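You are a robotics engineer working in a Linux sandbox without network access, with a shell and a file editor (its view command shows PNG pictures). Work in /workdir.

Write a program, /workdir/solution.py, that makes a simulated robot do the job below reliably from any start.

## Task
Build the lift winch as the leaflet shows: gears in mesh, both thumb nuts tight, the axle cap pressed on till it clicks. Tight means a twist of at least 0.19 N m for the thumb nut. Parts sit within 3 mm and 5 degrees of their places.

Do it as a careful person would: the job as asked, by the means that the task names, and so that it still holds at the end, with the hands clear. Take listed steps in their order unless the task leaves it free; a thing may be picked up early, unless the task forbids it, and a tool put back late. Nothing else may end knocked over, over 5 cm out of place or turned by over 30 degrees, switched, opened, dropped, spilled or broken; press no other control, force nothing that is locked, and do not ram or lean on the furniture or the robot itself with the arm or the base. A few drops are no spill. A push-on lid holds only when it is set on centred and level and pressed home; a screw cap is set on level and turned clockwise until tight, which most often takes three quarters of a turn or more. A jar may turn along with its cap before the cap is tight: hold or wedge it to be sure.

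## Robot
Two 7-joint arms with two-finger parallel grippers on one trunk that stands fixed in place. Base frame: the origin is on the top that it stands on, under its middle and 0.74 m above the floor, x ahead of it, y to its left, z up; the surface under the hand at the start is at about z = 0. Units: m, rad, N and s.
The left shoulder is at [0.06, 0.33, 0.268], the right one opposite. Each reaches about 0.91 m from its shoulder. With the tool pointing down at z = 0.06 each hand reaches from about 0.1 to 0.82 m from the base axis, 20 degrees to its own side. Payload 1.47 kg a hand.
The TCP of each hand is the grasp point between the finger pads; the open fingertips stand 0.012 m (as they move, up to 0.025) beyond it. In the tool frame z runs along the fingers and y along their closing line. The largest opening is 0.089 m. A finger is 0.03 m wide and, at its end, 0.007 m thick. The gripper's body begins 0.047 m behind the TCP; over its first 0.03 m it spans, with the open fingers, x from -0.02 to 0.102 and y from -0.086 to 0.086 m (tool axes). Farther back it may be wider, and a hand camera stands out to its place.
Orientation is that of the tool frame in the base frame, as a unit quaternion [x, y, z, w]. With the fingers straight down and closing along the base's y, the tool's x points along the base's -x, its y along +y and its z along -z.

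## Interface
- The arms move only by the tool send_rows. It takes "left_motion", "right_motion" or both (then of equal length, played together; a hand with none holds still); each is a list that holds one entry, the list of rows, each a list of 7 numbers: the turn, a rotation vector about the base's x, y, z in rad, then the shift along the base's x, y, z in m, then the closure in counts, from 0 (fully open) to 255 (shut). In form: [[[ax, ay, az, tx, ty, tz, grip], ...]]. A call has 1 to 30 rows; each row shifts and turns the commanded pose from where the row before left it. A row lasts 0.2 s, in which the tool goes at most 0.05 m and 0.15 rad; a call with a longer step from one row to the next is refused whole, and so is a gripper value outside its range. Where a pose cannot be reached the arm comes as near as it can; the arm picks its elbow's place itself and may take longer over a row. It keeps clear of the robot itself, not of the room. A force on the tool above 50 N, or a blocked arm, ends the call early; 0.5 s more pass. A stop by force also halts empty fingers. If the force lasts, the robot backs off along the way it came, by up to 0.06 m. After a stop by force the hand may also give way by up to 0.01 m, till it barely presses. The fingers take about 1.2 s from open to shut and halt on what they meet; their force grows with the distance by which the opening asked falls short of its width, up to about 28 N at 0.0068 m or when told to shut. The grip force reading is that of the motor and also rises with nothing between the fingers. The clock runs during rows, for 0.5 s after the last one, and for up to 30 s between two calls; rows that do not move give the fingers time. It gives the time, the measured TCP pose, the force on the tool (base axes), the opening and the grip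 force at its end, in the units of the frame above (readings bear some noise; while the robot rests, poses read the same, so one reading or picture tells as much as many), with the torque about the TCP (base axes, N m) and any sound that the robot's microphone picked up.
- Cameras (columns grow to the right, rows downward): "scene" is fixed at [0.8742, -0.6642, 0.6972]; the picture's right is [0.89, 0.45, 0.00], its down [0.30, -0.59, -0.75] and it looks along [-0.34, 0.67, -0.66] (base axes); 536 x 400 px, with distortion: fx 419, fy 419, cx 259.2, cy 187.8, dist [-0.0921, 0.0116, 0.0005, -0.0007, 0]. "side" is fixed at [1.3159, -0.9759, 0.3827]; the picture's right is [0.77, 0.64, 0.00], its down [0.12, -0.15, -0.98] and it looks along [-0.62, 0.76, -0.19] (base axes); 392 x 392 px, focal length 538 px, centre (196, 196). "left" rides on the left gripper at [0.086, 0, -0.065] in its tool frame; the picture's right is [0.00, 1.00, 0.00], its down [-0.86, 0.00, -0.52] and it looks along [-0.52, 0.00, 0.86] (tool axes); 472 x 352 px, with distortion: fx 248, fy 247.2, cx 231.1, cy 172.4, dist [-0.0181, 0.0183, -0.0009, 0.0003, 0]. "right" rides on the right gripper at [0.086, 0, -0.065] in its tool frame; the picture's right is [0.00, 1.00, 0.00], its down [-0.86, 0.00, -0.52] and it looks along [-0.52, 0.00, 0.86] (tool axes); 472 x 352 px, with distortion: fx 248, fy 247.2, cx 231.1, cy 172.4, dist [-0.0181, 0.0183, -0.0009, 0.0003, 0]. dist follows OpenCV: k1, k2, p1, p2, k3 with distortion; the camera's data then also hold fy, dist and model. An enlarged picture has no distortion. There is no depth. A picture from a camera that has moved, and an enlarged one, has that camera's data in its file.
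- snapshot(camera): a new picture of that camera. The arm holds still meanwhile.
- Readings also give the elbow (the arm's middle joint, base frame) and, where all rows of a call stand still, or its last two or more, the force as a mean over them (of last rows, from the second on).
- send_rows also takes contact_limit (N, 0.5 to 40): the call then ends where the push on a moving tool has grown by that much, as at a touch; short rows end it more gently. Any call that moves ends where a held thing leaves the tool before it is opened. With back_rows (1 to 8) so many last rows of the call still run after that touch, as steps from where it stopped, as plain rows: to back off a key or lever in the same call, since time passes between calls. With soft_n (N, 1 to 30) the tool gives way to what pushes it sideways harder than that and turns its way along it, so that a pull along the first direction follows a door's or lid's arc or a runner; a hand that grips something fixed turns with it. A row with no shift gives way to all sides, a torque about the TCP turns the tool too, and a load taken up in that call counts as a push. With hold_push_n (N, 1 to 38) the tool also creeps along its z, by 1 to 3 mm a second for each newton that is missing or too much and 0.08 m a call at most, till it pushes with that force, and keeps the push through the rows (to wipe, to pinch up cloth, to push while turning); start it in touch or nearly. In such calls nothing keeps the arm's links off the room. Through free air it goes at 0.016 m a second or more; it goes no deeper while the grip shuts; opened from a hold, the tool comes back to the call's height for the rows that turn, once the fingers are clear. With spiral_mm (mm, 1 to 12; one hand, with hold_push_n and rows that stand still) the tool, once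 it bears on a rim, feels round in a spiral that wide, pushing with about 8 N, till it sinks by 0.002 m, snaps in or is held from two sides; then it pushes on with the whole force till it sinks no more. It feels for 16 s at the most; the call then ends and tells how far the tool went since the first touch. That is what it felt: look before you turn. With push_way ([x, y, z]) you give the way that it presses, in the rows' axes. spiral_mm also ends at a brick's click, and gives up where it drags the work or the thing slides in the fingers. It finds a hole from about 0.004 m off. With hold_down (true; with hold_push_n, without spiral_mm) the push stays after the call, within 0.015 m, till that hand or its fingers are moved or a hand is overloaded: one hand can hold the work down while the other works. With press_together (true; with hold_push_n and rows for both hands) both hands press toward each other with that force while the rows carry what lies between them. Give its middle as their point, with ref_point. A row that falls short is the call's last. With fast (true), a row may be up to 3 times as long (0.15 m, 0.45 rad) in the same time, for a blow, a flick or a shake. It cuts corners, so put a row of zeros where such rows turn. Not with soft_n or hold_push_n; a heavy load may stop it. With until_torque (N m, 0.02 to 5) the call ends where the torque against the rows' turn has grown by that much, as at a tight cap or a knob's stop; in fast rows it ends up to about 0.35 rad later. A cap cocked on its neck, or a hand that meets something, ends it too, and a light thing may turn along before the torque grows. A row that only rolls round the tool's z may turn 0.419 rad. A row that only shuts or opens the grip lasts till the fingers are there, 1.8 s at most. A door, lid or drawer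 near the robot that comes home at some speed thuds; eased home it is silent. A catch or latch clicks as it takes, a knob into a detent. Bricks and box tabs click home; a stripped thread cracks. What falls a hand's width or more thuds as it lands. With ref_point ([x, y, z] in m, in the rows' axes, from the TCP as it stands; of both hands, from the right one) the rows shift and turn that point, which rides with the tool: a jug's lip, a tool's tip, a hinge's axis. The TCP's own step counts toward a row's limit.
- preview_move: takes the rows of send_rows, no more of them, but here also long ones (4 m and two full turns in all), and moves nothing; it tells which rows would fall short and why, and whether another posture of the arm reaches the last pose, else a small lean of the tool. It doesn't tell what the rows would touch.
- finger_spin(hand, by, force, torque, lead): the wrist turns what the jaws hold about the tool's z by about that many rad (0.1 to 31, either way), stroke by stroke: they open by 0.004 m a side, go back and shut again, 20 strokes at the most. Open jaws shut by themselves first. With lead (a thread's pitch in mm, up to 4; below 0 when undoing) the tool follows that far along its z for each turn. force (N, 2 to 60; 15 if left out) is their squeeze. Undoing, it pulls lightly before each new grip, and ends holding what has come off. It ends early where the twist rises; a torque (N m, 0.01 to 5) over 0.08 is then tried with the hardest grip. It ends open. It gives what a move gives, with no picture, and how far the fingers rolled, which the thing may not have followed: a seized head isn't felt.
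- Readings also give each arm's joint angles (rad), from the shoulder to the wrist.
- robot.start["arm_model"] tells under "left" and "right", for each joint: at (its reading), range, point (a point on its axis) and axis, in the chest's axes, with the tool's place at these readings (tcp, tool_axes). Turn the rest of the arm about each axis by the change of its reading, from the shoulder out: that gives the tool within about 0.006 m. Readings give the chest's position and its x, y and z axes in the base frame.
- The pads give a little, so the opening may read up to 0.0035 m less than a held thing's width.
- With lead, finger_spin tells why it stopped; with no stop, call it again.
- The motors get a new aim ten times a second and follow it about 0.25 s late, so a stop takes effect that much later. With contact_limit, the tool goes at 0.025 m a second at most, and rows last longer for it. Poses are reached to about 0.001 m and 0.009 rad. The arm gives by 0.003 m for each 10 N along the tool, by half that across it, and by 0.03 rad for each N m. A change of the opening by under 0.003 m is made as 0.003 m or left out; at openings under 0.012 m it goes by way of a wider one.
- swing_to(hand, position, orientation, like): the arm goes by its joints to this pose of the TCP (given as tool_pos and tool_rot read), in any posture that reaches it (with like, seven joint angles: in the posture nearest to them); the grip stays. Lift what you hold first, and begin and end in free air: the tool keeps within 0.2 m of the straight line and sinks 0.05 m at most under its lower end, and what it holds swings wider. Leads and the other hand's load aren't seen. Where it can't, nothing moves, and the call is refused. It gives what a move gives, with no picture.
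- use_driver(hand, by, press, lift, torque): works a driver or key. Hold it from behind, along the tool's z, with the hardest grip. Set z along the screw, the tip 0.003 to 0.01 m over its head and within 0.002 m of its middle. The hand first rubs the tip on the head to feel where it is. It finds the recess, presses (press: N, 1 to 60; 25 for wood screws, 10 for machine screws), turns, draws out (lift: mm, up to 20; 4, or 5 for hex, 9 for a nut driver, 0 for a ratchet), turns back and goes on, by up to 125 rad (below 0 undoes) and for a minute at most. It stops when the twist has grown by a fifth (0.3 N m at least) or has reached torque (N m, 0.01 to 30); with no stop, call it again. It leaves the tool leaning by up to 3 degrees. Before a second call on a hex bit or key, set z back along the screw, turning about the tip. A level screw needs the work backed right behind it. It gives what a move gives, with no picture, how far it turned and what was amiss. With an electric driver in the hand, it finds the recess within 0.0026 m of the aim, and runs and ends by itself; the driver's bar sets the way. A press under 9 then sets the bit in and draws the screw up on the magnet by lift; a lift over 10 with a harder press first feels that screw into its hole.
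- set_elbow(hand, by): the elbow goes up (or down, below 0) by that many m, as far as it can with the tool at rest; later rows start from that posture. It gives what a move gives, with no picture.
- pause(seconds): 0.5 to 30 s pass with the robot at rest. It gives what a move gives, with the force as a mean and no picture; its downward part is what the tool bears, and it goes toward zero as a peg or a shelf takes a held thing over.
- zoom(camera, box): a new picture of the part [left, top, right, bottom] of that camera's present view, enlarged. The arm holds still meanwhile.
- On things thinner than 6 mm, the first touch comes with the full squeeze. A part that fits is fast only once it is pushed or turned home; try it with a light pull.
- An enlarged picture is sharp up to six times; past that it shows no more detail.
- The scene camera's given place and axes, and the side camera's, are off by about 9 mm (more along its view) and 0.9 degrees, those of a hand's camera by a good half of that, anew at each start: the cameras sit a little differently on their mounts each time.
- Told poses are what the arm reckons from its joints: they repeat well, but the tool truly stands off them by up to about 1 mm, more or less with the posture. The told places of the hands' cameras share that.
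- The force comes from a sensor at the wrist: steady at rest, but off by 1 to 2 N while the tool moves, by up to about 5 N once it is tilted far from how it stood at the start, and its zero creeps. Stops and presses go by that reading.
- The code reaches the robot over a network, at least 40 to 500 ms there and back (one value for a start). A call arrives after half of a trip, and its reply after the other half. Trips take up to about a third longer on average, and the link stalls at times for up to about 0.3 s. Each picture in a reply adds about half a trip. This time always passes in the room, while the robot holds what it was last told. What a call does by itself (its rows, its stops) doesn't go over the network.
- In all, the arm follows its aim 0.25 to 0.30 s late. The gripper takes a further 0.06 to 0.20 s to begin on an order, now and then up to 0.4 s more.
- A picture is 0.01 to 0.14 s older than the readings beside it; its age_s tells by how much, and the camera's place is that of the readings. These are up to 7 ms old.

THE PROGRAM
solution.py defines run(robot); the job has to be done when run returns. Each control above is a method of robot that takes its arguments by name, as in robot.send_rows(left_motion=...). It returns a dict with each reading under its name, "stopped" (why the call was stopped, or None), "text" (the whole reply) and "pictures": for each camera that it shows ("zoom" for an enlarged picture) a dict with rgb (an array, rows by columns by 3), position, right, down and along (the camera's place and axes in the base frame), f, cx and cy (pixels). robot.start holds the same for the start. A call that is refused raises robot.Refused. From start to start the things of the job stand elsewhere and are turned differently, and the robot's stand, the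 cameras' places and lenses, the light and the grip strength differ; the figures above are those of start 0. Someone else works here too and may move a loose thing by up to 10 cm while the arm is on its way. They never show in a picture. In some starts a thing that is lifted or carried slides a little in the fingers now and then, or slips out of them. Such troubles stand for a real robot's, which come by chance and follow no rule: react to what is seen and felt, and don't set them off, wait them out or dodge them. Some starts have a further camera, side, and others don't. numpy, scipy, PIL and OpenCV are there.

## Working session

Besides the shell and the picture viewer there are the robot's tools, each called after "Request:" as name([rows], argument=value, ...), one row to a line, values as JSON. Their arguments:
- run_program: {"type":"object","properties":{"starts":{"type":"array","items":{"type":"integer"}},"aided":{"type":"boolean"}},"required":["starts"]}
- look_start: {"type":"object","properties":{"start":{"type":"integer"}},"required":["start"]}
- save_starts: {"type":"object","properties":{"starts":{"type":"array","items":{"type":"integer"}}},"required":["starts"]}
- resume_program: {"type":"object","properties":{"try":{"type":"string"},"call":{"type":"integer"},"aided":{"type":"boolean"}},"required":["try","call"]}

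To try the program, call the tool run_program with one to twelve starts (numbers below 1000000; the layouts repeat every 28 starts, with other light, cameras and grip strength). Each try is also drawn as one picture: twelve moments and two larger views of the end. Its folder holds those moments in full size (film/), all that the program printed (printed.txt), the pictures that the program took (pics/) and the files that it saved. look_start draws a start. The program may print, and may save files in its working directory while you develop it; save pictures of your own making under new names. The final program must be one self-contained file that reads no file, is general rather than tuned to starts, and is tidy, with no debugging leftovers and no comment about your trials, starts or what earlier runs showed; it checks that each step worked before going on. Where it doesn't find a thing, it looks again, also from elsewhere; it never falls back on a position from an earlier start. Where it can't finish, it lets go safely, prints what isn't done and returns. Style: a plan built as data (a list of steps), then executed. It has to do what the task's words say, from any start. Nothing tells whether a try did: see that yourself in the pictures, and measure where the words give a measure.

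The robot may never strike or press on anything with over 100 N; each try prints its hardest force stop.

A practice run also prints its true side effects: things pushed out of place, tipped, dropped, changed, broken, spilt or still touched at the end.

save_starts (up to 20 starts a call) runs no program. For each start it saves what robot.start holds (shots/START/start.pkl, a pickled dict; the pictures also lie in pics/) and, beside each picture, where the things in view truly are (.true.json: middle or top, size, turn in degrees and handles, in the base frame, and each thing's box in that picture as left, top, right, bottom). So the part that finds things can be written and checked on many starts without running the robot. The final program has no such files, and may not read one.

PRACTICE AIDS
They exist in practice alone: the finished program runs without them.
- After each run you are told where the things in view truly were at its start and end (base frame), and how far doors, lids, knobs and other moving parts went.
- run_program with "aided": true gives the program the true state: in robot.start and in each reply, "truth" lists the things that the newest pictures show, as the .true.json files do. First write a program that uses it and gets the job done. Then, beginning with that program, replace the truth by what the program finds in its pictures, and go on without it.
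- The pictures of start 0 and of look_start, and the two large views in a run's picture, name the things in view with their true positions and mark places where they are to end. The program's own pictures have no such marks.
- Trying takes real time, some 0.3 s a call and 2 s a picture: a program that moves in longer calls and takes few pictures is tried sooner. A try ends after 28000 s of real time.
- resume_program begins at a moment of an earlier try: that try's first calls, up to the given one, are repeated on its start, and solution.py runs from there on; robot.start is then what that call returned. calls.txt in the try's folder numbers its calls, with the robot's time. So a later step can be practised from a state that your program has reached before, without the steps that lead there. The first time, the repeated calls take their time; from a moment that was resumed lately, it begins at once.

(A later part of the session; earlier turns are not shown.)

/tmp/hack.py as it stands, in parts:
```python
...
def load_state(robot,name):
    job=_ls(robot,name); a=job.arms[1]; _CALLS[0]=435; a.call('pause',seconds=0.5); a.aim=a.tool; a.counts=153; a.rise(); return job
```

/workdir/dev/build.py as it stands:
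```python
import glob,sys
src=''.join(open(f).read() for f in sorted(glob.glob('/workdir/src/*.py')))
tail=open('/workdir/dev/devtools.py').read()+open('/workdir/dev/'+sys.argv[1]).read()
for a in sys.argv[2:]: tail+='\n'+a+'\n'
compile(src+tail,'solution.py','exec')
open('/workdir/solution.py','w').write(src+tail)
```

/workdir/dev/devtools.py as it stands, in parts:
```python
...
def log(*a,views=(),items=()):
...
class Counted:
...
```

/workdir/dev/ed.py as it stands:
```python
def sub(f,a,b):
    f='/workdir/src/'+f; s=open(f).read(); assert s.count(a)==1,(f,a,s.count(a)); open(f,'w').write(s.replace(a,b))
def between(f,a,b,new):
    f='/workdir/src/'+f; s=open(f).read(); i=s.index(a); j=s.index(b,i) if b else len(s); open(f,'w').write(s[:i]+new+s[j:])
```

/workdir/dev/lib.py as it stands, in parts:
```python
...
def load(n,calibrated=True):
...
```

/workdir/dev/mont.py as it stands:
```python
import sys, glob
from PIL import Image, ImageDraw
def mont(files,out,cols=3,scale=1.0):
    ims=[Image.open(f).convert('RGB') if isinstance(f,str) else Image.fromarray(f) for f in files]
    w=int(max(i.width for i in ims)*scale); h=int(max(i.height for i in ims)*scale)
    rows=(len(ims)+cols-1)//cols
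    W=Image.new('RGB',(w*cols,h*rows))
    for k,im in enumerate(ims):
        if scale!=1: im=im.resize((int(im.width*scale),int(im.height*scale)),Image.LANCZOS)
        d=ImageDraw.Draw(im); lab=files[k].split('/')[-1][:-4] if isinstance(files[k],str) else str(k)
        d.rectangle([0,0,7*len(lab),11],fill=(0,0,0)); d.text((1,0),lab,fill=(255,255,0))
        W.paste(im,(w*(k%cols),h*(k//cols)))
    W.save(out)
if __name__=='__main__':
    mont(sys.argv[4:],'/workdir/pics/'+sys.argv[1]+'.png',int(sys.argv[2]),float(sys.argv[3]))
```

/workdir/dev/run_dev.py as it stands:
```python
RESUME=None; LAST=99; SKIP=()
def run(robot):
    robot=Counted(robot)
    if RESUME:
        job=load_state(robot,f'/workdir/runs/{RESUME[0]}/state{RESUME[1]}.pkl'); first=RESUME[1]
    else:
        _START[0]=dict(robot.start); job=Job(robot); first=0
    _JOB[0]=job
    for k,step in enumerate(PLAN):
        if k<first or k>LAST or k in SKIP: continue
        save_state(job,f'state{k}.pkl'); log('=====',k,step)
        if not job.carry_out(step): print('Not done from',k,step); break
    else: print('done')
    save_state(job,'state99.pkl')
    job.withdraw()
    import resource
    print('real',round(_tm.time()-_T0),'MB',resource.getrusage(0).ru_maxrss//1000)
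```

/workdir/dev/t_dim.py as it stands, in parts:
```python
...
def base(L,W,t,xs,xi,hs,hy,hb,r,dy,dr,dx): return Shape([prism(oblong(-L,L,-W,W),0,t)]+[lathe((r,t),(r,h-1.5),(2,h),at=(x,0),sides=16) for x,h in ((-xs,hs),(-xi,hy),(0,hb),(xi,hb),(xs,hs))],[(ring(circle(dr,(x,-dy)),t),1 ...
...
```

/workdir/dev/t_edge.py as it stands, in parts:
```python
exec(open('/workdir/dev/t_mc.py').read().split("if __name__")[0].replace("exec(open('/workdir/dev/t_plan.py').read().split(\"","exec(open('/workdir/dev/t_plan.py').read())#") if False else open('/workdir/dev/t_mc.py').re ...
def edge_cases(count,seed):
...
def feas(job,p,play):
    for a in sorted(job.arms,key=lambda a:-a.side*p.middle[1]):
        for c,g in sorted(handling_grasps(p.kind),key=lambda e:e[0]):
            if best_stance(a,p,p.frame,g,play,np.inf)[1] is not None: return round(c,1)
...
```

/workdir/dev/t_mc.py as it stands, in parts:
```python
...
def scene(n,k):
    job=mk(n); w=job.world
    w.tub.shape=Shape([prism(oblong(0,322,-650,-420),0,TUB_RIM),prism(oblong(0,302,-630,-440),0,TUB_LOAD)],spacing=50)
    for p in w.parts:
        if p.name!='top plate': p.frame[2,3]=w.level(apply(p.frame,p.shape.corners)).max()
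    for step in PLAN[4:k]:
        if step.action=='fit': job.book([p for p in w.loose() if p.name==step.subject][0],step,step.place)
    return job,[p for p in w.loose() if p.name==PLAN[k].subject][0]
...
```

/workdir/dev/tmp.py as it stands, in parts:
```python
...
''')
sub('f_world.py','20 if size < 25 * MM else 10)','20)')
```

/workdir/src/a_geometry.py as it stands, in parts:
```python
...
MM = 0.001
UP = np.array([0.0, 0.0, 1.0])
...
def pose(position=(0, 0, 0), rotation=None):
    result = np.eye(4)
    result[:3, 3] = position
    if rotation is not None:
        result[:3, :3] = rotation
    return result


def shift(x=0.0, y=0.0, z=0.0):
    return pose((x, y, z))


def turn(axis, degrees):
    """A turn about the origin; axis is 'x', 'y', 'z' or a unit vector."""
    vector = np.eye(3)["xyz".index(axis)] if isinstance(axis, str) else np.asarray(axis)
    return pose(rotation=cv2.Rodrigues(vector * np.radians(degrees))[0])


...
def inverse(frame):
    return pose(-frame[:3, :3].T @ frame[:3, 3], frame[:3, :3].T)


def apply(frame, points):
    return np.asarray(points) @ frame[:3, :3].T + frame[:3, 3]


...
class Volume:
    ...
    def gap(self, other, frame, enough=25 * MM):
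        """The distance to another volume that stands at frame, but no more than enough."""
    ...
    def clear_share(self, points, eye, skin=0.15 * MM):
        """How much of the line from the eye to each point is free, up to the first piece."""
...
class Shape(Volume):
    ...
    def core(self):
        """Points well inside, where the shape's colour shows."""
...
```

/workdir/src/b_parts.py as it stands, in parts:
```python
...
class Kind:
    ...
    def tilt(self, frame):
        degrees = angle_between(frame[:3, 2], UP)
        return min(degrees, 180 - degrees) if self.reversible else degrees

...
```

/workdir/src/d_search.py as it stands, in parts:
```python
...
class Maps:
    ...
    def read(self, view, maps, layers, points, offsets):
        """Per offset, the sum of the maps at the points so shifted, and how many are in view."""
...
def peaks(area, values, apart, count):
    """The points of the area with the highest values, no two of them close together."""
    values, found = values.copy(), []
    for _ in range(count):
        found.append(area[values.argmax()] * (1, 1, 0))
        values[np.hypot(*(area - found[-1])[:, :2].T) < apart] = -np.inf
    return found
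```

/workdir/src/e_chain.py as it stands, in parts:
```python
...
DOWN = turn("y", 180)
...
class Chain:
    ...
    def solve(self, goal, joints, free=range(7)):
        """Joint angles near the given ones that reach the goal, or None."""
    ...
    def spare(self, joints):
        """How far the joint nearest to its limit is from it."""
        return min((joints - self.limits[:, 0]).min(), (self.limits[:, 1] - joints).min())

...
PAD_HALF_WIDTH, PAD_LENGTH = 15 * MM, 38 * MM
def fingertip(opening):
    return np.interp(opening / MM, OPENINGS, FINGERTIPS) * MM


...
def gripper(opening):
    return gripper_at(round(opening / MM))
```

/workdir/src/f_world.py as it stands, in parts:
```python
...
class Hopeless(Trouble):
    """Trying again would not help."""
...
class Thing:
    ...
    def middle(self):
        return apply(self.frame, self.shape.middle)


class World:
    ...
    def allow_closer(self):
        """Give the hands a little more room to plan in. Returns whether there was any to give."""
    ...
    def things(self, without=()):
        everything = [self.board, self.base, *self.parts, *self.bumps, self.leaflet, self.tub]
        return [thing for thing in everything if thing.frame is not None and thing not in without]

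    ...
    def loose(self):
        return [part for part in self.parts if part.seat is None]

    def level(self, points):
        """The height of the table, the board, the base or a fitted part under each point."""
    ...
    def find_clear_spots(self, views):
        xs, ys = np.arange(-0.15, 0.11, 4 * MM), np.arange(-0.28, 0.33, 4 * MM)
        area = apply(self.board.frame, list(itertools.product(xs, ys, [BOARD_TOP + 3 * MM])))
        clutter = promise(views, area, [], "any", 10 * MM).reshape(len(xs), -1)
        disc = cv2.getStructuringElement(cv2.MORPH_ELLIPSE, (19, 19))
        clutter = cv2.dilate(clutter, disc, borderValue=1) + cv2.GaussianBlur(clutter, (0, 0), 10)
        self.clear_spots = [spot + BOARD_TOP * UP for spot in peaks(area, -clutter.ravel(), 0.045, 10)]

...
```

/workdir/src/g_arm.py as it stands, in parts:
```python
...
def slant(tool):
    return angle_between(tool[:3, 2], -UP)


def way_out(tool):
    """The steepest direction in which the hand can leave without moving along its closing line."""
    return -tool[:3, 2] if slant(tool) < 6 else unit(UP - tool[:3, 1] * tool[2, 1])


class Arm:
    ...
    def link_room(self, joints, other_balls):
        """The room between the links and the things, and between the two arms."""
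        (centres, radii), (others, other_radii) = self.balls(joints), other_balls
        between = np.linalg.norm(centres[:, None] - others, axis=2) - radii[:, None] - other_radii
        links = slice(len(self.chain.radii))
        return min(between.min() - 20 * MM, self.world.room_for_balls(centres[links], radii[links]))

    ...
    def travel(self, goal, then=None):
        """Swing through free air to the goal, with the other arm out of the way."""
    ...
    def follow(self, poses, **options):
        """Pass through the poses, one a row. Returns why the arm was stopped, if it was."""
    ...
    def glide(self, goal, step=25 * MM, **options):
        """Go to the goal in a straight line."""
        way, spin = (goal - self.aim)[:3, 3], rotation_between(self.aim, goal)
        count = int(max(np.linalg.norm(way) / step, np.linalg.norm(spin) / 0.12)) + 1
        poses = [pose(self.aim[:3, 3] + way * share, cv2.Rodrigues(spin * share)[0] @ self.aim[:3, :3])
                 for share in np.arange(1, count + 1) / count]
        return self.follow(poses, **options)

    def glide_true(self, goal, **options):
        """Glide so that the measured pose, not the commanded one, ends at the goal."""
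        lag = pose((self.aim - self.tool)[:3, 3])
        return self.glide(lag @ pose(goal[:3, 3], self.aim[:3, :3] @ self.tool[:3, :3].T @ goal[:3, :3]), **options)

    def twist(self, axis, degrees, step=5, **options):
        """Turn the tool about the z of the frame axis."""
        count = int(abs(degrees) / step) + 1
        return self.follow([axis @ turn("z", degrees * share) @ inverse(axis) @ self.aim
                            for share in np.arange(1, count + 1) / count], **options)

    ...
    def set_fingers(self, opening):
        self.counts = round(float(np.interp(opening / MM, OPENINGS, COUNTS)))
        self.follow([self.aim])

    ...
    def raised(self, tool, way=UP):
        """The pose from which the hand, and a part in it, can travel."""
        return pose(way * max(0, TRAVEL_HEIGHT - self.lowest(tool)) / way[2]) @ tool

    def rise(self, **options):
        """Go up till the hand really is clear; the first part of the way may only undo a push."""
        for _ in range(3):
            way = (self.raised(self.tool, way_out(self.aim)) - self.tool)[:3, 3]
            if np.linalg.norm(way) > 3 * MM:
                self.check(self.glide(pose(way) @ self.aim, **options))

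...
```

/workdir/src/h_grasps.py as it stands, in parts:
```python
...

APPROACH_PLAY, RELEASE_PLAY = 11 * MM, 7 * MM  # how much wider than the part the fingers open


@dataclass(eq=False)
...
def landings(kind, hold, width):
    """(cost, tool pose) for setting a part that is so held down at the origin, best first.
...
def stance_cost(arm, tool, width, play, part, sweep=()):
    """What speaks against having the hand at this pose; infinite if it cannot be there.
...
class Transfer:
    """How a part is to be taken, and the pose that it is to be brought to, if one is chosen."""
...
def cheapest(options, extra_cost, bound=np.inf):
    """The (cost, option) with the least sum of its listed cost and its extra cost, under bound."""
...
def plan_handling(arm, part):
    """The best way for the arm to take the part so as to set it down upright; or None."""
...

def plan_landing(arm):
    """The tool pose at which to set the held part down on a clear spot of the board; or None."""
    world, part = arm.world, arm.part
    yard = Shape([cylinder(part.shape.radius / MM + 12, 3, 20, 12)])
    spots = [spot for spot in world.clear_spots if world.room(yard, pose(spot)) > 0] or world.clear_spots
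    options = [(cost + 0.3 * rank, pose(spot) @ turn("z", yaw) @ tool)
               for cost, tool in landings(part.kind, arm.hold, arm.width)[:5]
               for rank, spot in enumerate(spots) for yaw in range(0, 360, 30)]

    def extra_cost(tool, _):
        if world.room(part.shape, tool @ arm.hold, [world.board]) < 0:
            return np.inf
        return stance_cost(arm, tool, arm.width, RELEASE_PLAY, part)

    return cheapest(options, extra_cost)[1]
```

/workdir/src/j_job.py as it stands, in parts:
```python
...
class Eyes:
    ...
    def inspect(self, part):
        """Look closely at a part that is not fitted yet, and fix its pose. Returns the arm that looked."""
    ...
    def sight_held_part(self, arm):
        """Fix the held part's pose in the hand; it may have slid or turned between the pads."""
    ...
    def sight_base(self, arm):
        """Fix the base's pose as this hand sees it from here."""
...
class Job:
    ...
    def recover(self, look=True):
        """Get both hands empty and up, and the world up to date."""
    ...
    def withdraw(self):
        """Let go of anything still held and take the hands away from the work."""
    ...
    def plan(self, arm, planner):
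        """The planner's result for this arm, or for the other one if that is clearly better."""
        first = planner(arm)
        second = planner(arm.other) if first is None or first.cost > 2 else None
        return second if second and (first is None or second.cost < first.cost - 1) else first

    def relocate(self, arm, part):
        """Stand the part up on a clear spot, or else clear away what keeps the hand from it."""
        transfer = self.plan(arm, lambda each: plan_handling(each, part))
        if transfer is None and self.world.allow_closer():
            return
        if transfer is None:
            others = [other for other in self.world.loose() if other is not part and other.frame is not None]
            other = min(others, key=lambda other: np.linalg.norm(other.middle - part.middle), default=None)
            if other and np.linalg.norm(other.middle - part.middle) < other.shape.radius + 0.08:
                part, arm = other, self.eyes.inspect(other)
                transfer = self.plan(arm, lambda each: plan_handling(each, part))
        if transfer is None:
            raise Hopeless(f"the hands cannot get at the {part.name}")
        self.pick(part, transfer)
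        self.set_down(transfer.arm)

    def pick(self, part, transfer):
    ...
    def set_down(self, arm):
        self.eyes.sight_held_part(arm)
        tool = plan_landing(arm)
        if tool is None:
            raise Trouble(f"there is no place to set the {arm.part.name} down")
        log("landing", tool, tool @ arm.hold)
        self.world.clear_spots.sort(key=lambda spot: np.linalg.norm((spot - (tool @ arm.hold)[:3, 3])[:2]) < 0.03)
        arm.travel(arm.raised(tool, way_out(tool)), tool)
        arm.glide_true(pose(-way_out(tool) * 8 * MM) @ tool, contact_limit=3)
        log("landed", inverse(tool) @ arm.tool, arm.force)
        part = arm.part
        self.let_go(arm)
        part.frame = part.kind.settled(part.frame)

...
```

```bash
cd /workdir/dev && export OMP_NUM_THREADS=1 OPENBLAS_NUM_THREADS=1 && cat ed.py && cp -r ../src ../dev/src_039 && cat > /tmp/e.py <<'EOF'
import sys; sys.path.insert(0,'/workdir/dev')
def sub(f,a,b):
    p='/workdir/src/'+f; s=open(p).read(); assert s.count(a)==1,(f,a,s.count(a)); open(p,'w').write(s.replace(a,b))
sub('h_grasps.py','''    spots = [spot for spot in world.clear_spots if world.room(yard, pose(spot)) > 0] or world.clear_spots
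    options = [(cost + 0.3 * rank, pose(spot) @ turn("z", yaw) @ tool)
               for cost, tool in landings(part.kind, arm.hold, arm.width)[:5]
               for rank, spot in enumerate(spots) for yaw in range(0, 360, 30)]
''','''    spots = sorted(((world.room(yard, pose(spot)) <= 0, spot) for spot in world.clear_spots), key=lambda entry: entry[0])
    options = [(cost + 0.3 * rank + 8 * crowded, pose(spot) @ turn("z", yaw) @ tool)
               for cost, tool in landings(part.kind, arm.hold, arm.width)[:5]
               for rank, (crowded, spot) in enumerate(spots) for yaw in range(0, 360, 30)]
'''.replace('''    spots = sorted(((world.room(yard, pose(spot)) <= 0, spot) for spot in world.clear_spots), key=lambda entry: entry[0])
''','''    spots = [(world.room(yard, pose(spot)) <= 0, spot) for spot in world.clear_spots]
    spots.sort(key=lambda entry: entry[0])
'''))
sub('f_world.py','peaks(area, -clutter.ravel(), 0.045, 10)','peaks(area, -clutter.ravel(), 0.045, 16)')
sub('h_grasps.py','''def plan_landing(arm):''','''def plan_drag(arm, part):
    """The best way to bear on the part with the shut fingers and draw it into the open; or None."""
    world, sky = arm.world, part.middle + UP
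    free = part.shape.bulk.clear_share(part.shape.middle[None], apply(inverse(part.frame), sky), 0)[0]
    top = pose(sky - free * UP)

    def openness(way):
        return sum(np.cbrt(thing.shape.bulk.gap(part.shape.bulk, inverse(thing.frame) @ pose(way) @ part.frame, 0.06))
                   for thing in world.things([part]))

    def stance(tool, _):
        return stance_cost(arm, tool, 0, 0, part, [pose(way) @ tool])

    way = max((apply(turn("z", bearing), (DRAG_LENGTH, 0, 0)) for bearing in range(0, 360, 15)), key=openness)
    options = [((pitch / 25) ** 2, top @ turn("z", yaw) @ DOWN @ turn("y", pitch)
                @ shift(-np.sign(pitch) * PAD_HALF_WIDTH, 0, -fingertip(0)))
               for pitch in range(-45, 46, 15) for yaw in range(0, 360, 15)]
    cost, tool = cheapest(options, stance)
    return None if tool is None else Transfer(cost, arm, None, tool, pose(way) @ part.frame)


def plan_landing(arm):''')
sub('h_grasps.py','''# how much wider than the part the fingers open
''','''# how much wider than the part the fingers open
DRAG_LENGTH = 18 * MM
''')
sub('j_job.py','''        """Stand the part up on a clear spot, or else clear away what keeps the hand from it."""
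        transfer = self.plan(arm, lambda each: plan_handling(each, part))
        if transfer is None and self.world.allow_closer():
            return
        if transfer is None:
            others = [other for other in self.world.loose() if other is not part and other.frame is not None]
            other = min(others, key=lambda other: np.linalg.norm(other.middle - part.middle), default=None)
            if other and np.linalg.norm(other.middle - part.middle) < other.shape.radius + 0.08:
                part, arm = other, self.eyes.inspect(other)
                transfer = self.plan(arm, lambda each: plan_handling(each, part))
        if transfer is None:
            raise Hopeless(f"the hands cannot get at the {part.name}")
        self.pick(part, transfer)
        self.set_down(transfer.arm)
''','''        """Stand the part up on a clear spot, or else make room for the hand to take it."""
        if self.stand_up(arm, part) or self.world.allow_closer():
            return
        others = [other for other in self.world.loose() if other is not part and other.frame is not None]
        other = min(others, key=lambda other: np.linalg.norm(other.middle - part.middle), default=None)
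        crowded = other and np.linalg.norm(other.middle - part.middle) < other.shape.radius + 0.08
        if not (crowded and self.stand_up(self.eyes.inspect(other), other)):
            self.drag(arm, part)

    def stand_up(self, arm, part):
        """Take the part to a clear spot and set it down as upright as may be. Returns whether a hand could."""
        transfer = self.plan(arm, lambda each: plan_handling(each, part))
        if transfer:
            self.pick(part, transfer)
            self.set_down(transfer.arm)
        return transfer is not None

    def drag(self, arm, part):
        """Draw a part that lies too close to something a little way out, under the shut fingers' tips."""
        transfer = self.plan(arm, lambda each: plan_drag(each, part))
        if transfer is None:
            raise Hopeless(f"the hands cannot get at the {part.name}")
        arm, tool, way = transfer.arm, transfer.pick, (transfer.goal - part.frame)[:3, 3]
        log("drag", part.name, arm.hand, transfer.cost, tool, way * 1000)
        arm.set_fingers(0)
        arm.travel(arm.raised(tool, way_out(tool)), tool)
        if arm.glide_true(pose(-way_out(tool) * 5 * MM) @ tool, contact_limit=3):
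            log("bearing", inverse(tool) @ arm.tool, arm.force)
            arm.follow([pose(way * share) @ arm.aim for share in np.linspace(0, 1, 12)],
                       hold_push_n=4, push_way=(-UP).tolist())
            log("dragged", (arm.tool - tool)[:3, 3] * 1000, arm.force)
            part.frame = pose(way / 2) @ part.frame
        arm.rise()
        arm.set_fingers(40 * MM)
''')
sub('j_job.py','''        self.eyes.sight_held_part(arm)
        self.eyes.sight_base(arm)
        final =''','''        self.eyes.sight_held_part(arm)
        if len(step.pins) > 1:  # a part that spans the pins hides them from the camera
            arm.step_aside(self.world.base.frame[:3, 1] * 50 * MM)
        self.eyes.sight_base(arm)
        final =''')
sub('g_arm.py','''    def twist(self, axis''','''    def step_aside(self, way):
        """Glide by the way or against it, whichever has more room; not at all if neither has any."""
        def room(tool):
            joints = self.chain.solve(tool, self.joints)
            if joints is None or self.chain.spare(joints) < 0.08:
                return -np.inf
            return min(self.world.room(gripper(self.opening), tool, enough=0.1),
                       self.link_room(joints, self.other.parked_balls))

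        goal = max((pose(way) @ self.aim, pose(-way) @ self.aim), key=room)
        if room(goal) > 0:
            self.glide(goal, contact_limit=4)

    def twist(self, axis''')
EOF
python /tmp/e.py && cat > t_drag.py <<'EOF'
exec(open('/workdir/dev/t_edge.py').read().rsplit("if __name__",1)[0])
import os
C=pickle.load(open('edge2.pkl','rb'))+(pickle.load(open('edge1.pkl','rb')) if os.path.exists('edge1.pkl') else [])
for n,k,F in C:
    job,p=scene(n,k); p.frame=F; t0=time.time(); w=job.world; w.allow_closer()
    arm=sorted(job.arms,key=lambda a:-a.side*p.middle[1])[0]
    t=job.plan(arm,lambda a: plan_drag(a,p))
    if t is None: print(n,k,p.name,'no drag'); continue
    way=(t.goal-F)[:3,3]; hand=gripper(0).corners
    s=f'{n} {k} {p.name} {(p.middle*1000).round()} way {(way*1000).round()} slant {slant(t.pick):.0f} lowest {(apply(t.pick,hand)[apply(t.pick,hand)[:,2].argsort()[:8]].mean(0)*1000).round()} {time.time()-t0:.0f}s'
    p.frame=pose(way*.8)@F
    print(s,feas(job,p,APPROACH_PLAY),flush=True)
EOF
timeout 560 python t_drag.py; grep -n "PAD_HALF_WIDTH" ../src/e_chain.py; cat devtools.py
```

```text
def sub(f,a,b):
    f='/workdir/src/'+f; s=open(f).read(); assert s.count(a)==1,(f,a,s.count(a)); open(f,'w').write(s.replace(a,b))
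def between(f,a,b,new):
    f='/workdir/src/'+f; s=open(f).read(); i=s.index(a); j=s.index(b,i) if b else len(s); open(f,'w').write(s[:i]+new+s[j:])
11 19 axle cap [364. -39.   8.] way [-18.   0.   0.] slant 0 lowest [364. -39.  16.] 0s 6.8
12 5 brass collar [ 685. -250.    8.] way [17. -5.  0.] slant 0 lowest [ 685. -250.   16.] 1s 14.6
11 19 axle cap [362. -29.   8.] way [-17.   5.   0.] slant 0 lowest [362. -29.  16.] 0s 10.6
6 17 winch crank [ 347. -259.   10.] way [ -5. -17.   0.] slant 0 lowest [ 347. -259.   10.] 1s None
2 17 winch crank [ 349. -136.   10.] way [-17.  -5.   0.] slant 0 lowest [ 349. -136.   10.] 0s 12.4
13 13 thumb nut [362.   4.   6.] way [-13.  13.   0.] slant 15 lowest [362.  19.   7.] 0s None
6 15 thumb nut [361. -94.   6.] way [-18.   0.   0.] slant 15 lowest [358. -80.   7.] 0s 30.9
12 19 axle cap [ 685. -196.    8.] way [18.  0.  0.] slant 0 lowest [ 685. -196.   16.] 0s 6.8
12 17 winch crank [ 348. -290.   10.] way [ -5. -17.   0.] slant 15 lowest [ 352. -276.    6.] 0s None
9 11 black pillar [ 354. -119.    9.] way [-17.   5.   0.] slant 0 lowest [ 354. -119.   18.] 0s 2.4
10 5 brass collar no drag
6 5 brass collar [ 686. -320.    8.] way [16. -9.  0.] slant 0 lowest [ 686. -320.   16.] 0s 4.5
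13 5 brass collar [ 364. -192.    8.] way [-18.   0.   0.] slant 0 lowest [ 364. -192.   16.] 0s 6.4
1 9 white spacer [ 689. -312.    7.] way [17.  5.  0.] slant 0 lowest [ 689. -312.   14.] 1s 3.2
105:PAD_HALF_WIDTH, PAD_LENGTH = 15 * MM, 38 * MM
# dev-only helpers, appended to the sources by build.py
import pickle as _pk, time as _tm, os as _os
np.set_printoptions(precision=2,suppress=True,linewidth=200)
_N=[0]; _JOB=[None]; _T0=_tm.time()
def v6(T): return '['+' '.join(f'{x:.1f}' for x in np.r_[T[:3,3]*1000,np.degrees(Rotation.from_matrix(T[:3,:3]).as_rotvec())])+']'
def _overlay(view,items):
    im=view.rgb.copy()
    for k,it in enumerate(items):
        if it[1] is None: continue
        _,px,_=seen_edges(it[0],it[1],view,it[2] if len(it)>2 else ())
        for p in px: cv2.circle(im,(int(p[0]*16),int(p[1]*16)),12,[(0,255,0),(255,0,255),(0,255,255)][k%3],-1,cv2.LINE_AA,4)
    return im
def log(*a,views=(),items=()):
    out=[]
    for x in a:
        if isinstance(x,np.ndarray) and x.shape==(4,4): out.append(v6(x))
        elif isinstance(x,(float,np.floating)): out.append(f'{x:.4g}')
        else: out.append(str(x).replace('\n',' | '))
    if views:
        _os.makedirs('dbg',exist_ok=True); _N[0]+=1
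        for k,v in enumerate(views): cv2.imwrite(f'dbg/{_N[0]:03d}_{k}_{str(a[0]).replace(" ","_")}.jpg',_overlay(v,items)[...,::-1],[1,88])
        out.append(f'#{_N[0]}')
        _pk.dump(dict(a=[x for x in a if isinstance(x,(str,float,np.ndarray))],items=[it[1] for it in items],views=[dict(rgb=cv2.imencode('.jpg',v.rgb,[1,97])[1],f=v.f,centre=v.centre,pose=v.pose,blinds=[(b.pieces,f) for b,f in v.blinds]) for v in views],
            arms=[(m.tool,m.opening,m.hold,m.part and m.part.name) for m in _JOB[0].arms] if _JOB[0] else None),open(f'dbg/{_N[0]:03d}.pkl','wb'))
    j=_JOB[0]
    with open('log.txt','a') as f: print(f'{j.readings["time"]:.0f}s c{_CALLS[0]}' if j else '',*out,file=f)
_CALLS=[0]
class Counted:
    def __init__(s,r): s._r=r; s.start=r.start; s.Refused=r.Refused
    def __getattr__(s,k):
        f=getattr(s._r,k)
        def g(**kw):
            _CALLS[0]+=1
            return f(**kw)
        return g
def seed_truth(job,truth):
    w=job.world; used=[]
    for t in truth:
        F=pose(t['centre'])@turn('z',t['yaw'])
        if t['name']=='winch leaflet': w.leaflet.frame=pose((*t['centre'][:2],0))@turn('z',t['yaw']-90)@shift(x=.0965)
        elif t['name']=='winch project board': w.board.frame=pose((*t['centre'][:2],0))@turn('z',t['yaw']-90)
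        elif t['name']=='winch base': w.base.frame=F@shift(z=-.049)
        else:
            p=[p for p in w.parts if p.name==t['name'] and p not in used][0]; used.append(p)
            p.frame=F@pose(-p.shape.bulk.middle)
    w.tub.frame=np.eye(4); w.tub.shape=Shape([prism(oblong(0,327,-650,-420),0,86)],spacing=50)
def save_state(job,name):
    w=job.world
    _pk.dump(dict(things=[(t.frame,t.seat) for t in [w.base,w.board,w.leaflet,w.tub,*w.parts]],tub=w.tub.shape and w.tub.shape.pieces,spots=w.clear_spots,
        arms=[(a.camera.correction,a.mount,a.counts,a.aim,a.width) for a in job.arms],calls=_CALLS[0],start=_START[0],readings={k:v for k,v in job.readings.items() if k!='pictures'}),open(name,'wb'))
_START=[None]
def load_state(robot,name):
    S=_pk.load(open(name,'rb')); _START[0]=S['start']; _CALLS[0]=S['calls']
    now=robot.start; robot.start=S['start']
    job=Job(robot); job.readings.update(S['readings']); w=job.world
    for t,(f,s) in zip([w.base,w.board,w.leaflet,w.tub,*w.parts],S['things']): t.frame,t.seat=f,s
    w.tub.shape=S['tub'] and Shape(S['tub'],spacing=50); w.clear_spots=S['spots']
    for a,(c,m,n,aim,wd) in zip(job.arms,S['arms']): a.camera.correction,a.mount,a.counts,a.aim,a.width=c,m,n,aim,wd
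    return job
```

```bash
cd /workdir/dev && export OMP_NUM_THREADS=1 OPENBLAS_NUM_THREADS=1 && python - <<'EOF'
from ed import *
sub('h_grasps.py','''    world, sky = arm.world, part.middle + UP
    free = part.shape.bulk.clear_share(part.shape.middle[None], apply(inverse(part.frame), sky), 0)[0]
    top = pose(sky - free * UP)
''','''    world, inside = arm.world, part.shape.core.mean(0, keepdims=True)
    sky = apply(part.frame, inside[0]) + UP
    top = pose(sky - UP * part.shape.bulk.clear_share(inside, apply(inverse(part.frame), sky), 0))
''')
sub('h_grasps.py','shift(-np.sign(pitch) * PAD_HALF_WIDTH','shift(np.sign(pitch) * PAD_HALF_WIDTH')
EOF
timeout 500 python t_drag.py; cat x_flip.py; grep -n "===== [0-9] " ../runs/041_start25/log.txt
```

```text
11 19 axle cap [364. -39.   8.] way [-18.   0.   0.] slant 0 lowest [365. -41.  16.] 0s 6.8
12 5 brass collar [ 685. -250.    8.] way [17. -5.  0.] slant 0 lowest [ 686. -250.   16.] 0s 14.6
11 19 axle cap [362. -29.   8.] way [-17.   5.   0.] slant 0 lowest [362. -27.  16.] 0s 10.6
6 17 winch crank [ 347. -259.   10.] way [ -5. -17.   0.] slant 0 lowest [ 353. -256.   20.] 0s None
2 17 winch crank [ 349. -136.   10.] way [-17.  -5.   0.] slant 0 lowest [ 356. -137.   20.] 0s 12.4
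13 13 thumb nut no drag
6 15 thumb nut [361. -94.   6.] way [-18.   0.   0.] slant 15 lowest [ 365. -109.   15.] 0s 30.9
12 19 axle cap [ 685. -196.    8.] way [18.  0.  0.] slant 0 lowest [ 684. -195.   16.] 0s 6.8
12 17 winch crank [ 348. -290.   10.] way [ -5. -17.   0.] slant 0 lowest [ 355. -290.   20.] 0s None
9 11 black pillar [ 354. -119.    9.] way [-17.   5.   0.] slant 0 lowest [ 353. -119.   18.] 0s 2.4
10 5 brass collar no drag
6 5 brass collar [ 686. -320.    8.] way [16. -9.  0.] slant 15 lowest [ 699. -317.   20.] 0s 4.5
13 5 brass collar [ 364. -192.    8.] way [-18.   0.   0.] slant 0 lowest [ 364. -192.   16.] 0s 6.4
1 9 white spacer [ 689. -312.    7.] way [17.  5.  0.] slant 15 lowest [ 704. -316.   18.] 1s 3.2
# deliberately turn parts over, forget them, then run the normal plan
import types as _ty
SETS=[[('thumb nut',180),('axle cap',180),('drum gear',180)],
      [('double gear',180),('string drum',180),('winch crank',90)],
      [('winch crank',180),('thumb nut',180),('axle cap',180)],
      [('drum gear',180),('double gear',180),('thumb nut',180)]]
KEYS={}
def flip(job,part,deg):
    global landings
    kind=part.kind; FL=turn('x',deg); c=apply(inverse(FL),kind.shape.bulk.corners); FL=FL@shift(z=c[:,2].min())
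    if deg==90: FL=FL@shift(y=(c[:,1].min()+c[:,1].max())/2*0)
    B=inverse(FL)
    fk=_ty.SimpleNamespace(shape=_ty.SimpleNamespace(bulk=_ty.SimpleNamespace(corners=apply(B,kind.shape.bulk.corners)),core=apply(B,kind.shape.core),middle=apply(B,kind.shape.middle)),tilt=lambda f:angle_between(f[:3,2],UP))
    orig=landings
    landings=lambda k,hold,width: orig(fk,hold@FL,width) if k is kind else orig(k,hold,width)
    handling_grasps.cache_clear()
    try:
        for n in range(5):
            try:
                if n: job.recover()
                if part.frame is None: job.eyes.survey()
                if part.frame is None: log('FLIP lost',part.name); return
                arm=job.eyes.inspect(part)
                t=angle_between((part.frame@FL)[:3,2],UP); log('FLIP',part.name,n,t)
                if t<40: return
                job.relocate(arm,part)
            except Trouble as tr:
                log('FLIP TROUBLE',tr)
        job.recover()
    finally:
        landings=orig; handling_grasps.cache_clear()
def run(robot):
    robot=Counted(robot)
    _START[0]=dict(robot.start); job=Job(robot); _JOB[0]=job
    key=min(KEYS,key=lambda k:np.abs(np.array(k)-robot.start['left_tool_pos']).sum()); S=SETS[KEYS[key]]; print(S)
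    for k,step in enumerate(PLAN):
        if k==4:
            for name,deg in S:
                part=[p for p in job.world.parts if p.name==name and p.frame is not None]
                if part: flip(job,part[0],deg)
            for p in job.world.parts:
                if p.name in dict(S): p.frame=None
            log('===== FLIPPED'); job.carry_out(PLAN[3])
        save_state(job,f'state{k}.pkl'); log('=====',k,step)
        if not job.carry_out(step): print('Not done from',k,step); break
    else: print('done')
    save_state(job,'state99.pkl')
    job.withdraw()
    print('real',round(_tm.time()-_T0))
1:0s c0 ===== 0 find: board, leaflet and base
7:7s c7 ===== 1 calibrate: left camera
9:26s c21 ===== 2 calibrate: right camera
11:45s c36 ===== 3 survey: parts
31:78s c81 ===== 4 fit: double gear (blue)
44:143s c107 ===== 5 fit: brass collar (red)
57:195s c136 ===== 6 fit: drive pinion (yellow)
71:236s c164 ===== 7 fit: drum gear (red)
85:279s c192 ===== 8 fit: string drum (red)
100:326s c224 ===== 9 fit: white spacer (blue)
```

```bash
cd /workdir && export OMP_NUM_THREADS=1 OPENBLAS_NUM_THREADS=1 && cat > dev/x_drag.py <<'EOF'
def run(robot):
    robot=Counted(robot)
    job=load_state(robot,'/workdir/runs/041_start25/state4.pkl'); _JOB[0]=job
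    for name in ('white spacer','thumb nut','string drum','winch crank','brass collar','axle cap','drum gear'):
        part=min([p for p in job.world.parts if p.name==name],key=lambda p:p.middle[0])
        try:
            arm=job.eyes.inspect(part); before=part.middle; t0=part.kind.tilt(part.frame)
            job.drag(arm,part)
            job.eyes.inspect(part); log('MOVED',name,(part.middle-before)*1000,t0,part.kind.tilt(part.frame))
        except Trouble as t:
            log('TROUBLE',t); job.recover()
    job.withdraw()
EOF
python dev/build.py x_drag.py
```

```text
(no output)
```

Request:
resume_program(try="041_start25", call=81)

```text
start 25: the program ran to its end; ended at 318 s after 118 calls; force stops 0; side effects: none; picture: runs/042_start25/film.png
truly, at the start (base frame, m): winch base middle [0.453, -0.149, 0.061], turned 100.0 degrees; double gear middle [0.564, -0.411, 0.023], turned -126.0 degrees; drive pinion middle [0.67, -0.085, 0.049], turned -157.0 degrees; brass collar middle [0.668, -0.209, 0.018], turned 151.0 degrees; drum gear middle [0.36, -0.447, 0.015], turned -48.0 degrees; string drum middle [0.552, -0.524, 0.014], turned -80.0 degrees; white spacer middle [0.355, 0.057, 0.007], turned -28.0 degrees; black pillar middle [0.464, -0.003, 0.038], turned 167.0 degrees; black pillar middle [0.466, 0.052, 0.038], turned -176.0 degrees; top plate middle [0.602, -0.169, 0.025], turned 92.0 degrees; winch crank middle [0.674, -0.394, 0.029], turned 140.0 degrees; thumb nut middle [0.587, -0.016, 0.018], turned 133.0 degrees; thumb nut middle [0.399, 0.163, 0.012], turned 20.0 degrees; axle cap middle [0.666, 0.04, 0.019], turned 139.0 degrees; winch leaflet middle [0.232, -0.161, 0.133], turned 94.0 degrees;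 winch project board middle [0.527, -0.171, 0.011], turned 92.0 degrees
truly, at the end (base frame, m): winch base middle [0.453, -0.149, 0.061], turned 100.0 degrees; double gear middle [0.564, -0.411, 0.023], turned -126.0 degrees; drive pinion middle [0.67, -0.085, 0.049], turned -157.0 degrees; brass collar middle [0.669, -0.209, 0.018], turned 151.0 degrees; drum gear middle [0.351, -0.448, 0.009], turned -46.0 degrees; string drum middle [0.553, -0.54, 0.014], turned -80.0 degrees; white spacer middle [0.346, 0.052, 0.007], turned -27.0 degrees; black pillar middle [0.464, -0.003, 0.038], turned 167.0 degrees; black pillar middle [0.466, 0.052, 0.038], turned -176.0 degrees; top plate middle [0.602, -0.169, 0.025], turned 92.0 degrees; winch crank middle [0.673, -0.395, 0.029], turned 138.0 degrees; thumb nut middle [0.587, -0.016, 0.018], turned 133.0 degrees; thumb nut middle [0.404, 0.167, 0.006], turned 23.0 degrees; axle cap middle [0.682, 0.027, 0.008], turned -89.0 degrees; orange t-shirt middle [0.18, -0.644, 0.039], its own corners (two of the hem, then the upper outer ends) [[0.185, -0.563, 0.006], [0.203, -0.639, 0.005], [0.082, -0.66, 0.005], [0.253, -0.583, 0.007]], the middle of its top edge [0.128, -0.736, 0.006], 17% lying open; wash tub middle [0.17, -0.635, 0.043], turned 90.0 degrees
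```

```bash
cd /workdir && r=$(ls runs | tail -1); echo $r; dev/lg $r | grep -v "candidates\|inspected"
```

```text
042_start25
92s c88 drag white spacer left 0.1469 [354.0 56.5 38.3 -109.6 142.8 0] [-17.39  -4.66   0.  ]
103s c91 bearing [0.2 -0.6 1.1 -0.2 0 0.2] [-0.1 -0.1  0.8]
106s c92 dragged [-16.1   -4.86  -0.97] [1.6 1.5 5.2]
116s c100 MOVED white spacer [-9.24 -4.21 -0.04] 89.67 89.72
127s c107 drag thumb nut left -3.331e-16 [398.3 164.4 45.7 -23.5 178.5 0] [ 0. 18.  0.]
137s c110 bearing [0.6 0.3 1.5 0 0.1 0.1] [-0.6  0.5  1.3]
140s c111 dragged [ -0.38  17.58 -11.53] [-1.8  0.8  4.4]
148s c117 MOVED thumb nut [ 3.88  4.02 -7.23] 53.33 5.342e-05
155s c122 drag string drum right 0.18 [550.8 -523.7 52.2 0 180.0 0] [  0. -18.   0.]
168s c126 bearing [0.3 0.1 0 0 -0.3 -0.2] [-0.3 -0.1  0.8]
171s c127 dragged [  0.94 -16.55  -0.01] [0.2 1.6 3.9]
183s c134 MOVED string drum [  1.58 -16.52  -0.01] 0.0001229 0.0002324
188s c138 drag winch crank right 0.4783 [669.9 -392.9 47.9 -46.6 173.9 0] [ 12.73 -12.73   0.  ]
202s c142 bearing [-0.9 0 -14.2 -0.1 0.1 -0.1] [ 0.1 -0.2  1.3]
205s c143 dragged [ 13.71 -12.78   0.75] [-0.2 -0.2  0. ]
216s c150 MOVED winch crank [-0.76 -0.09  0.12] 0.0001946 0.0002043
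223s c154 drag brass collar right 0.18 [668.4 -209.7 47.4 -46.6 173.9 0] [18.  0.  0.]
236s c158 bearing [-0.6 -0.1 -0.2 -0.1 0.2 0] [-0.6 -0.1  1. ]
239s c159 dragged [18.15 -0.37  0.39] [-1.1 -0.3  3.9]
251s c166 MOVED brass collar [ 0.64  0.32 -0.03] 1.878e-05 2.521e-05
260s c171 drag axle cap left 0.09 [665.2 41.1 50.6 0 180.0 0] [18.  0.  0.]
269s c174 bearing [0.3 0.1 0.1 0.1 0.3 -0.1] [-0.1  0.2  0.7]
272s c175 dragged [16.86 -0.85 -0.72] [ 0.3 -0.1  0. ]
283s c183 MOVED axle cap [ 15.62 -12.98 -10.98] 5.443e-05 88.47
292s c188 drag drum gear right 0.418 [361.6 -447.1 49.1 178.5 23.5 0] [-18.   0.   0.]
302s c191 bearing [0.1 -0.7 -0.4 0.1 0 -0.1] [-0.3  0.   1.3]
305s c192 dragged [-17.51   0.22  -6.79] [ 0.7 -0.2  2.8]
313s c198 MOVED drum gear [-9.82 -0.84 -6.25] 14.53 6.097e-05
```

```bash
cd /workdir/dev && export OMP_NUM_THREADS=1 OPENBLAS_NUM_THREADS=1 && python - <<'EOF'
from ed import *
between('h_grasps.py','    def openness(way):','    def stance(tool, _):','''    def openness(way):
        frame = pose(way) @ part.frame
        drop = np.subtract(*(world.level(apply(each, part.shape.core)).mean() for each in (part.frame, frame)))
        gaps = [thing.shape.bulk.gap(part.shape.bulk, inverse(thing.frame) @ frame, 0.06)
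                for thing in world.things([part])]
        return np.cbrt(gaps).sum() - 100 * abs(drop)

''')
EOF
timeout 300 python t_drag.py; cd .. && python dev/build.py run_dev.py "RESUME=('041_start24',12)" LAST=12
```

```text
11 19 axle cap [364. -39.   8.] way [-18.   0.   0.] slant 0 lowest [365. -41.  16.] 0s 6.8
12 5 brass collar [ 685. -250.    8.] way [17. -5.  0.] slant 0 lowest [ 686. -250.   16.] 0s 14.6
11 19 axle cap [362. -29.   8.] way [-17.   5.   0.] slant 0 lowest [362. -27.  16.] 0s 10.6
6 17 winch crank [ 347. -259.   10.] way [ -5. -17.   0.] slant 0 lowest [ 353. -256.   20.] 0s None
2 17 winch crank [ 349. -136.   10.] way [-17.  -5.   0.] slant 0 lowest [ 356. -137.   20.] 0s 12.4
13 13 thumb nut no drag
6 15 thumb nut [361. -94.   6.] way [-18.   0.   0.] slant 15 lowest [ 365. -109.   15.] 0s 30.9
12 19 axle cap [ 685. -196.    8.] way [18.  0.  0.] slant 0 lowest [ 684. -195.   16.] 0s 6.8
12 17 winch crank [ 348. -290.   10.] way [ -5. -17.   0.] slant 0 lowest [ 355. -290.   20.] 0s None
9 11 black pillar [ 354. -119.    9.] way [-17.   5.   0.] slant 0 lowest [ 353. -119.   18.] 0s 2.4
10 5 brass collar no drag
6 5 brass collar [ 686. -320.    8.] way [16. -9.  0.] slant 15 lowest [ 699. -317.   20.] 0s 4.5
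13 5 brass collar [ 364. -192.    8.] way [-18.   0.   0.] slant 0 lowest [ 364. -192.   16.] 0s 6.4
1 9 white spacer [ 689. -312.    7.] way [17.  5.  0.] slant 15 lowest [ 704. -316.   18.] 1s 3.2
```

Request:
resume_program(try="041_start24", call=377)

```text
start 24: the program ran to its end; ended at 645 s after 30 calls; force stops 0; side effects: none; picture: runs/043_start24/film.png
truly, at the start (base frame, m): winch base middle [0.469, -0.067, 0.061], turned 90.0 degrees; double gear middle [0.386, -0.148, 0.023], turned 179.0 degrees; drive pinion middle [0.388, -0.265, 0.049], turned 6.0 degrees; brass collar middle [0.677, -0.292, 0.018], turned -42.0 degrees; drum gear middle [0.381, -0.337, 0.021], turned 160.0 degrees; string drum middle [0.522, -0.408, 0.022], turned 118.0 degrees; white spacer middle [0.474, 0.211, 0.026], turned -16.0 degrees; black pillar middle [0.418, 0.08, 0.038], turned 140.0 degrees; black pillar middle [0.511, 0.146, 0.038], turned 88.0 degrees; top plate middle [0.604, -0.067, 0.025], turned 90.0 degrees; winch crank middle [0.447, -0.253, 0.029], turned 72.0 degrees; thumb nut middle [0.673, 0.112, 0.018], turned -52.0 degrees; thumb nut middle [0.342, 0.224, 0.006], turned 125.0 degrees; axle cap middle [0.504, 0.067, 0.019], turned -50.0 degrees; winch leaflet middle [0.213, -0.051, 0.133], turned 83.0 degrees; winch project board middle [0.529, -0.067, 0.011], turned 90.0 degrees
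truly, at the end (base frame, m): winch base middle [0.469, -0.067, 0.061], turned 90.0 degrees; double gear middle [0.469, -0.067, 0.037], turned -152.0 degrees; drive pinion middle [0.47, -0.103, 0.063], turned 124.0 degrees; brass collar middle [0.47, -0.03, 0.032], turned -112.0 degrees; drum gear middle [0.469, -0.03, 0.047], turned -46.0 degrees; string drum middle [0.469, -0.031, 0.062], turned -47.0 degrees; white spacer middle [0.47, -0.067, 0.062], turned 147.0 degrees; black pillar middle [0.469, -0.152, 0.052], turned -166.0 degrees; black pillar middle [0.469, 0.018, 0.052], turned -53.0 degrees; top plate middle [0.469, -0.067, 0.081], turned 90.0 degrees; winch crank middle [0.447, -0.253, 0.029], turned 72.0 degrees; thumb nut middle [0.673, 0.112, 0.018], turned -52.0 degrees; thumb nut middle [0.342, 0.224, 0.006], turned 125.0 degrees; axle cap middle [0.504, 0.067, 0.019], turned -50.0 degrees; orange t-shirt middle [0.18, -0.544, 0.039], its own corners (two of the hem, then the upper outer ends) [[0.185, -0.463, 0.006], [0.203, -0.539, 0.005], [0.082, -0.56, 0.005], [0.253, -0.483, 0.007]], the middle of its top edge [0.128, -0.636, 0.006], 17% lying open; wash tub middle [0.17, -0.535, 0.043], turned 90.0 degrees
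done
real 859 MB 127
```

```bash
cd /workdir && r=$(ls runs | tail -1); echo $r; dev/lg $r | grep -v "candidates"; cd dev; python - <<EOF
from mont import mont
import glob
fs=sorted(glob.glob('/workdir/runs/$r/dbg/*.jpg')); print([f.split('/')[-1] for f in fs])
mont([f for f in fs if 'base' in f or 'hand' in f],'/workdir/pics/pc.png',3,1.0)
EOF
```

```text
043_start24
587s c377 ===== 12 fit: top plate (front stud, yellow, blue, red, back stud)
598s c382 inspected top plate right 0.7607 [602.8 -66.4 19.4 0 0 90.1] [603.1 -67.7 19.7 0.1 0 89.5] #1
598s c382 plan top plate right 0.465 0.03 [0 0 26.1 0 180.0 0] [602.8 -66.4 45.5 -127.4 127.2 0] [469.1 -66.3 77.9 0 0.2 89.6]
613s c387 last look 0.7478 [1.1 0.2 -0.1 0 0 0] #2
618s c390 gripped top plate 0.0299 0.03 [0.1 0.1 -0.5 0 0 0.1] [-0.1 -0.4  0.8]
624s c395 in hand 0.7143 [-0.7 0.2 -0.1 0 0.3 -0.2] 0.7124 [-0.7 0.2 -0.2 0 0.3 -0.2] #3
628s c397 base 0.5975 [0 1.7 -1.2 0 0 0.6] #4
634s c400 touch [0 0 0 0 0 0] [0.4 -0.2 10.1 -0.3 -0.2 -0.4] 75.14 [ 0.2 -0.1 -0.8]
635s c401 lowered 0 6 [0.7 -0.3 63.6 -0.3 0 -0.4] [-0.7 -0.3  1.9]
635s c401 reached True [0.7 -0.3 63.6 -0.3 0 -0.4]
638s c404 base 0.6833 [0.3 -0.3 -0.8 0 0 -0.1] #5
638s c405 gauged top plate 0.7821 [-0.2 -0.1 64.7 0 0 -0.3] #6
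['001_0_inspected.jpg', '001_1_inspected.jpg', '002_0_last_look.jpg', '003_0_in_hand.jpg', '004_0_base.jpg', '005_0_base.jpg', '006_0_gauged.jpg']
```

View /workdir/pics/pc.png

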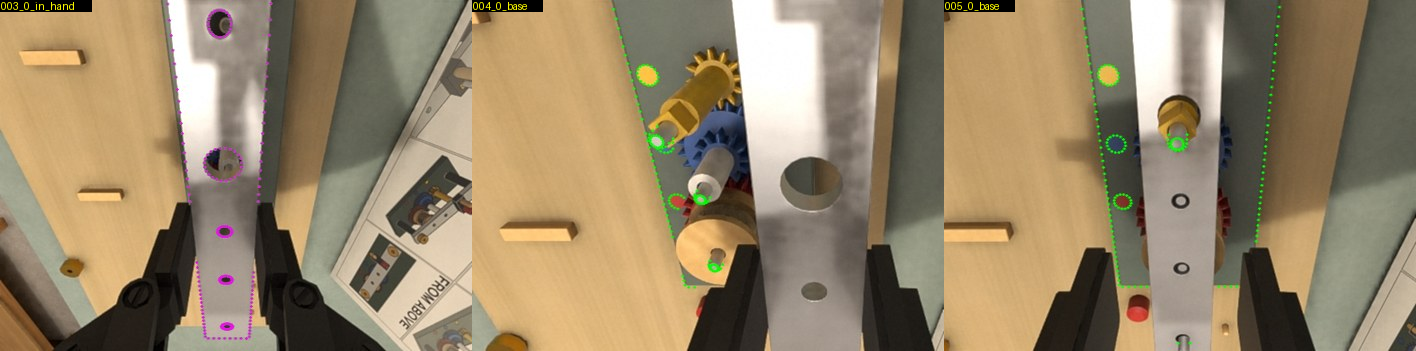

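```bash
cd /workdir && export OMP_NUM_THREADS=1 OPENBLAS_NUM_THREADS=1
python dev/build.py run_dev.py
```

```text
(no output)
```

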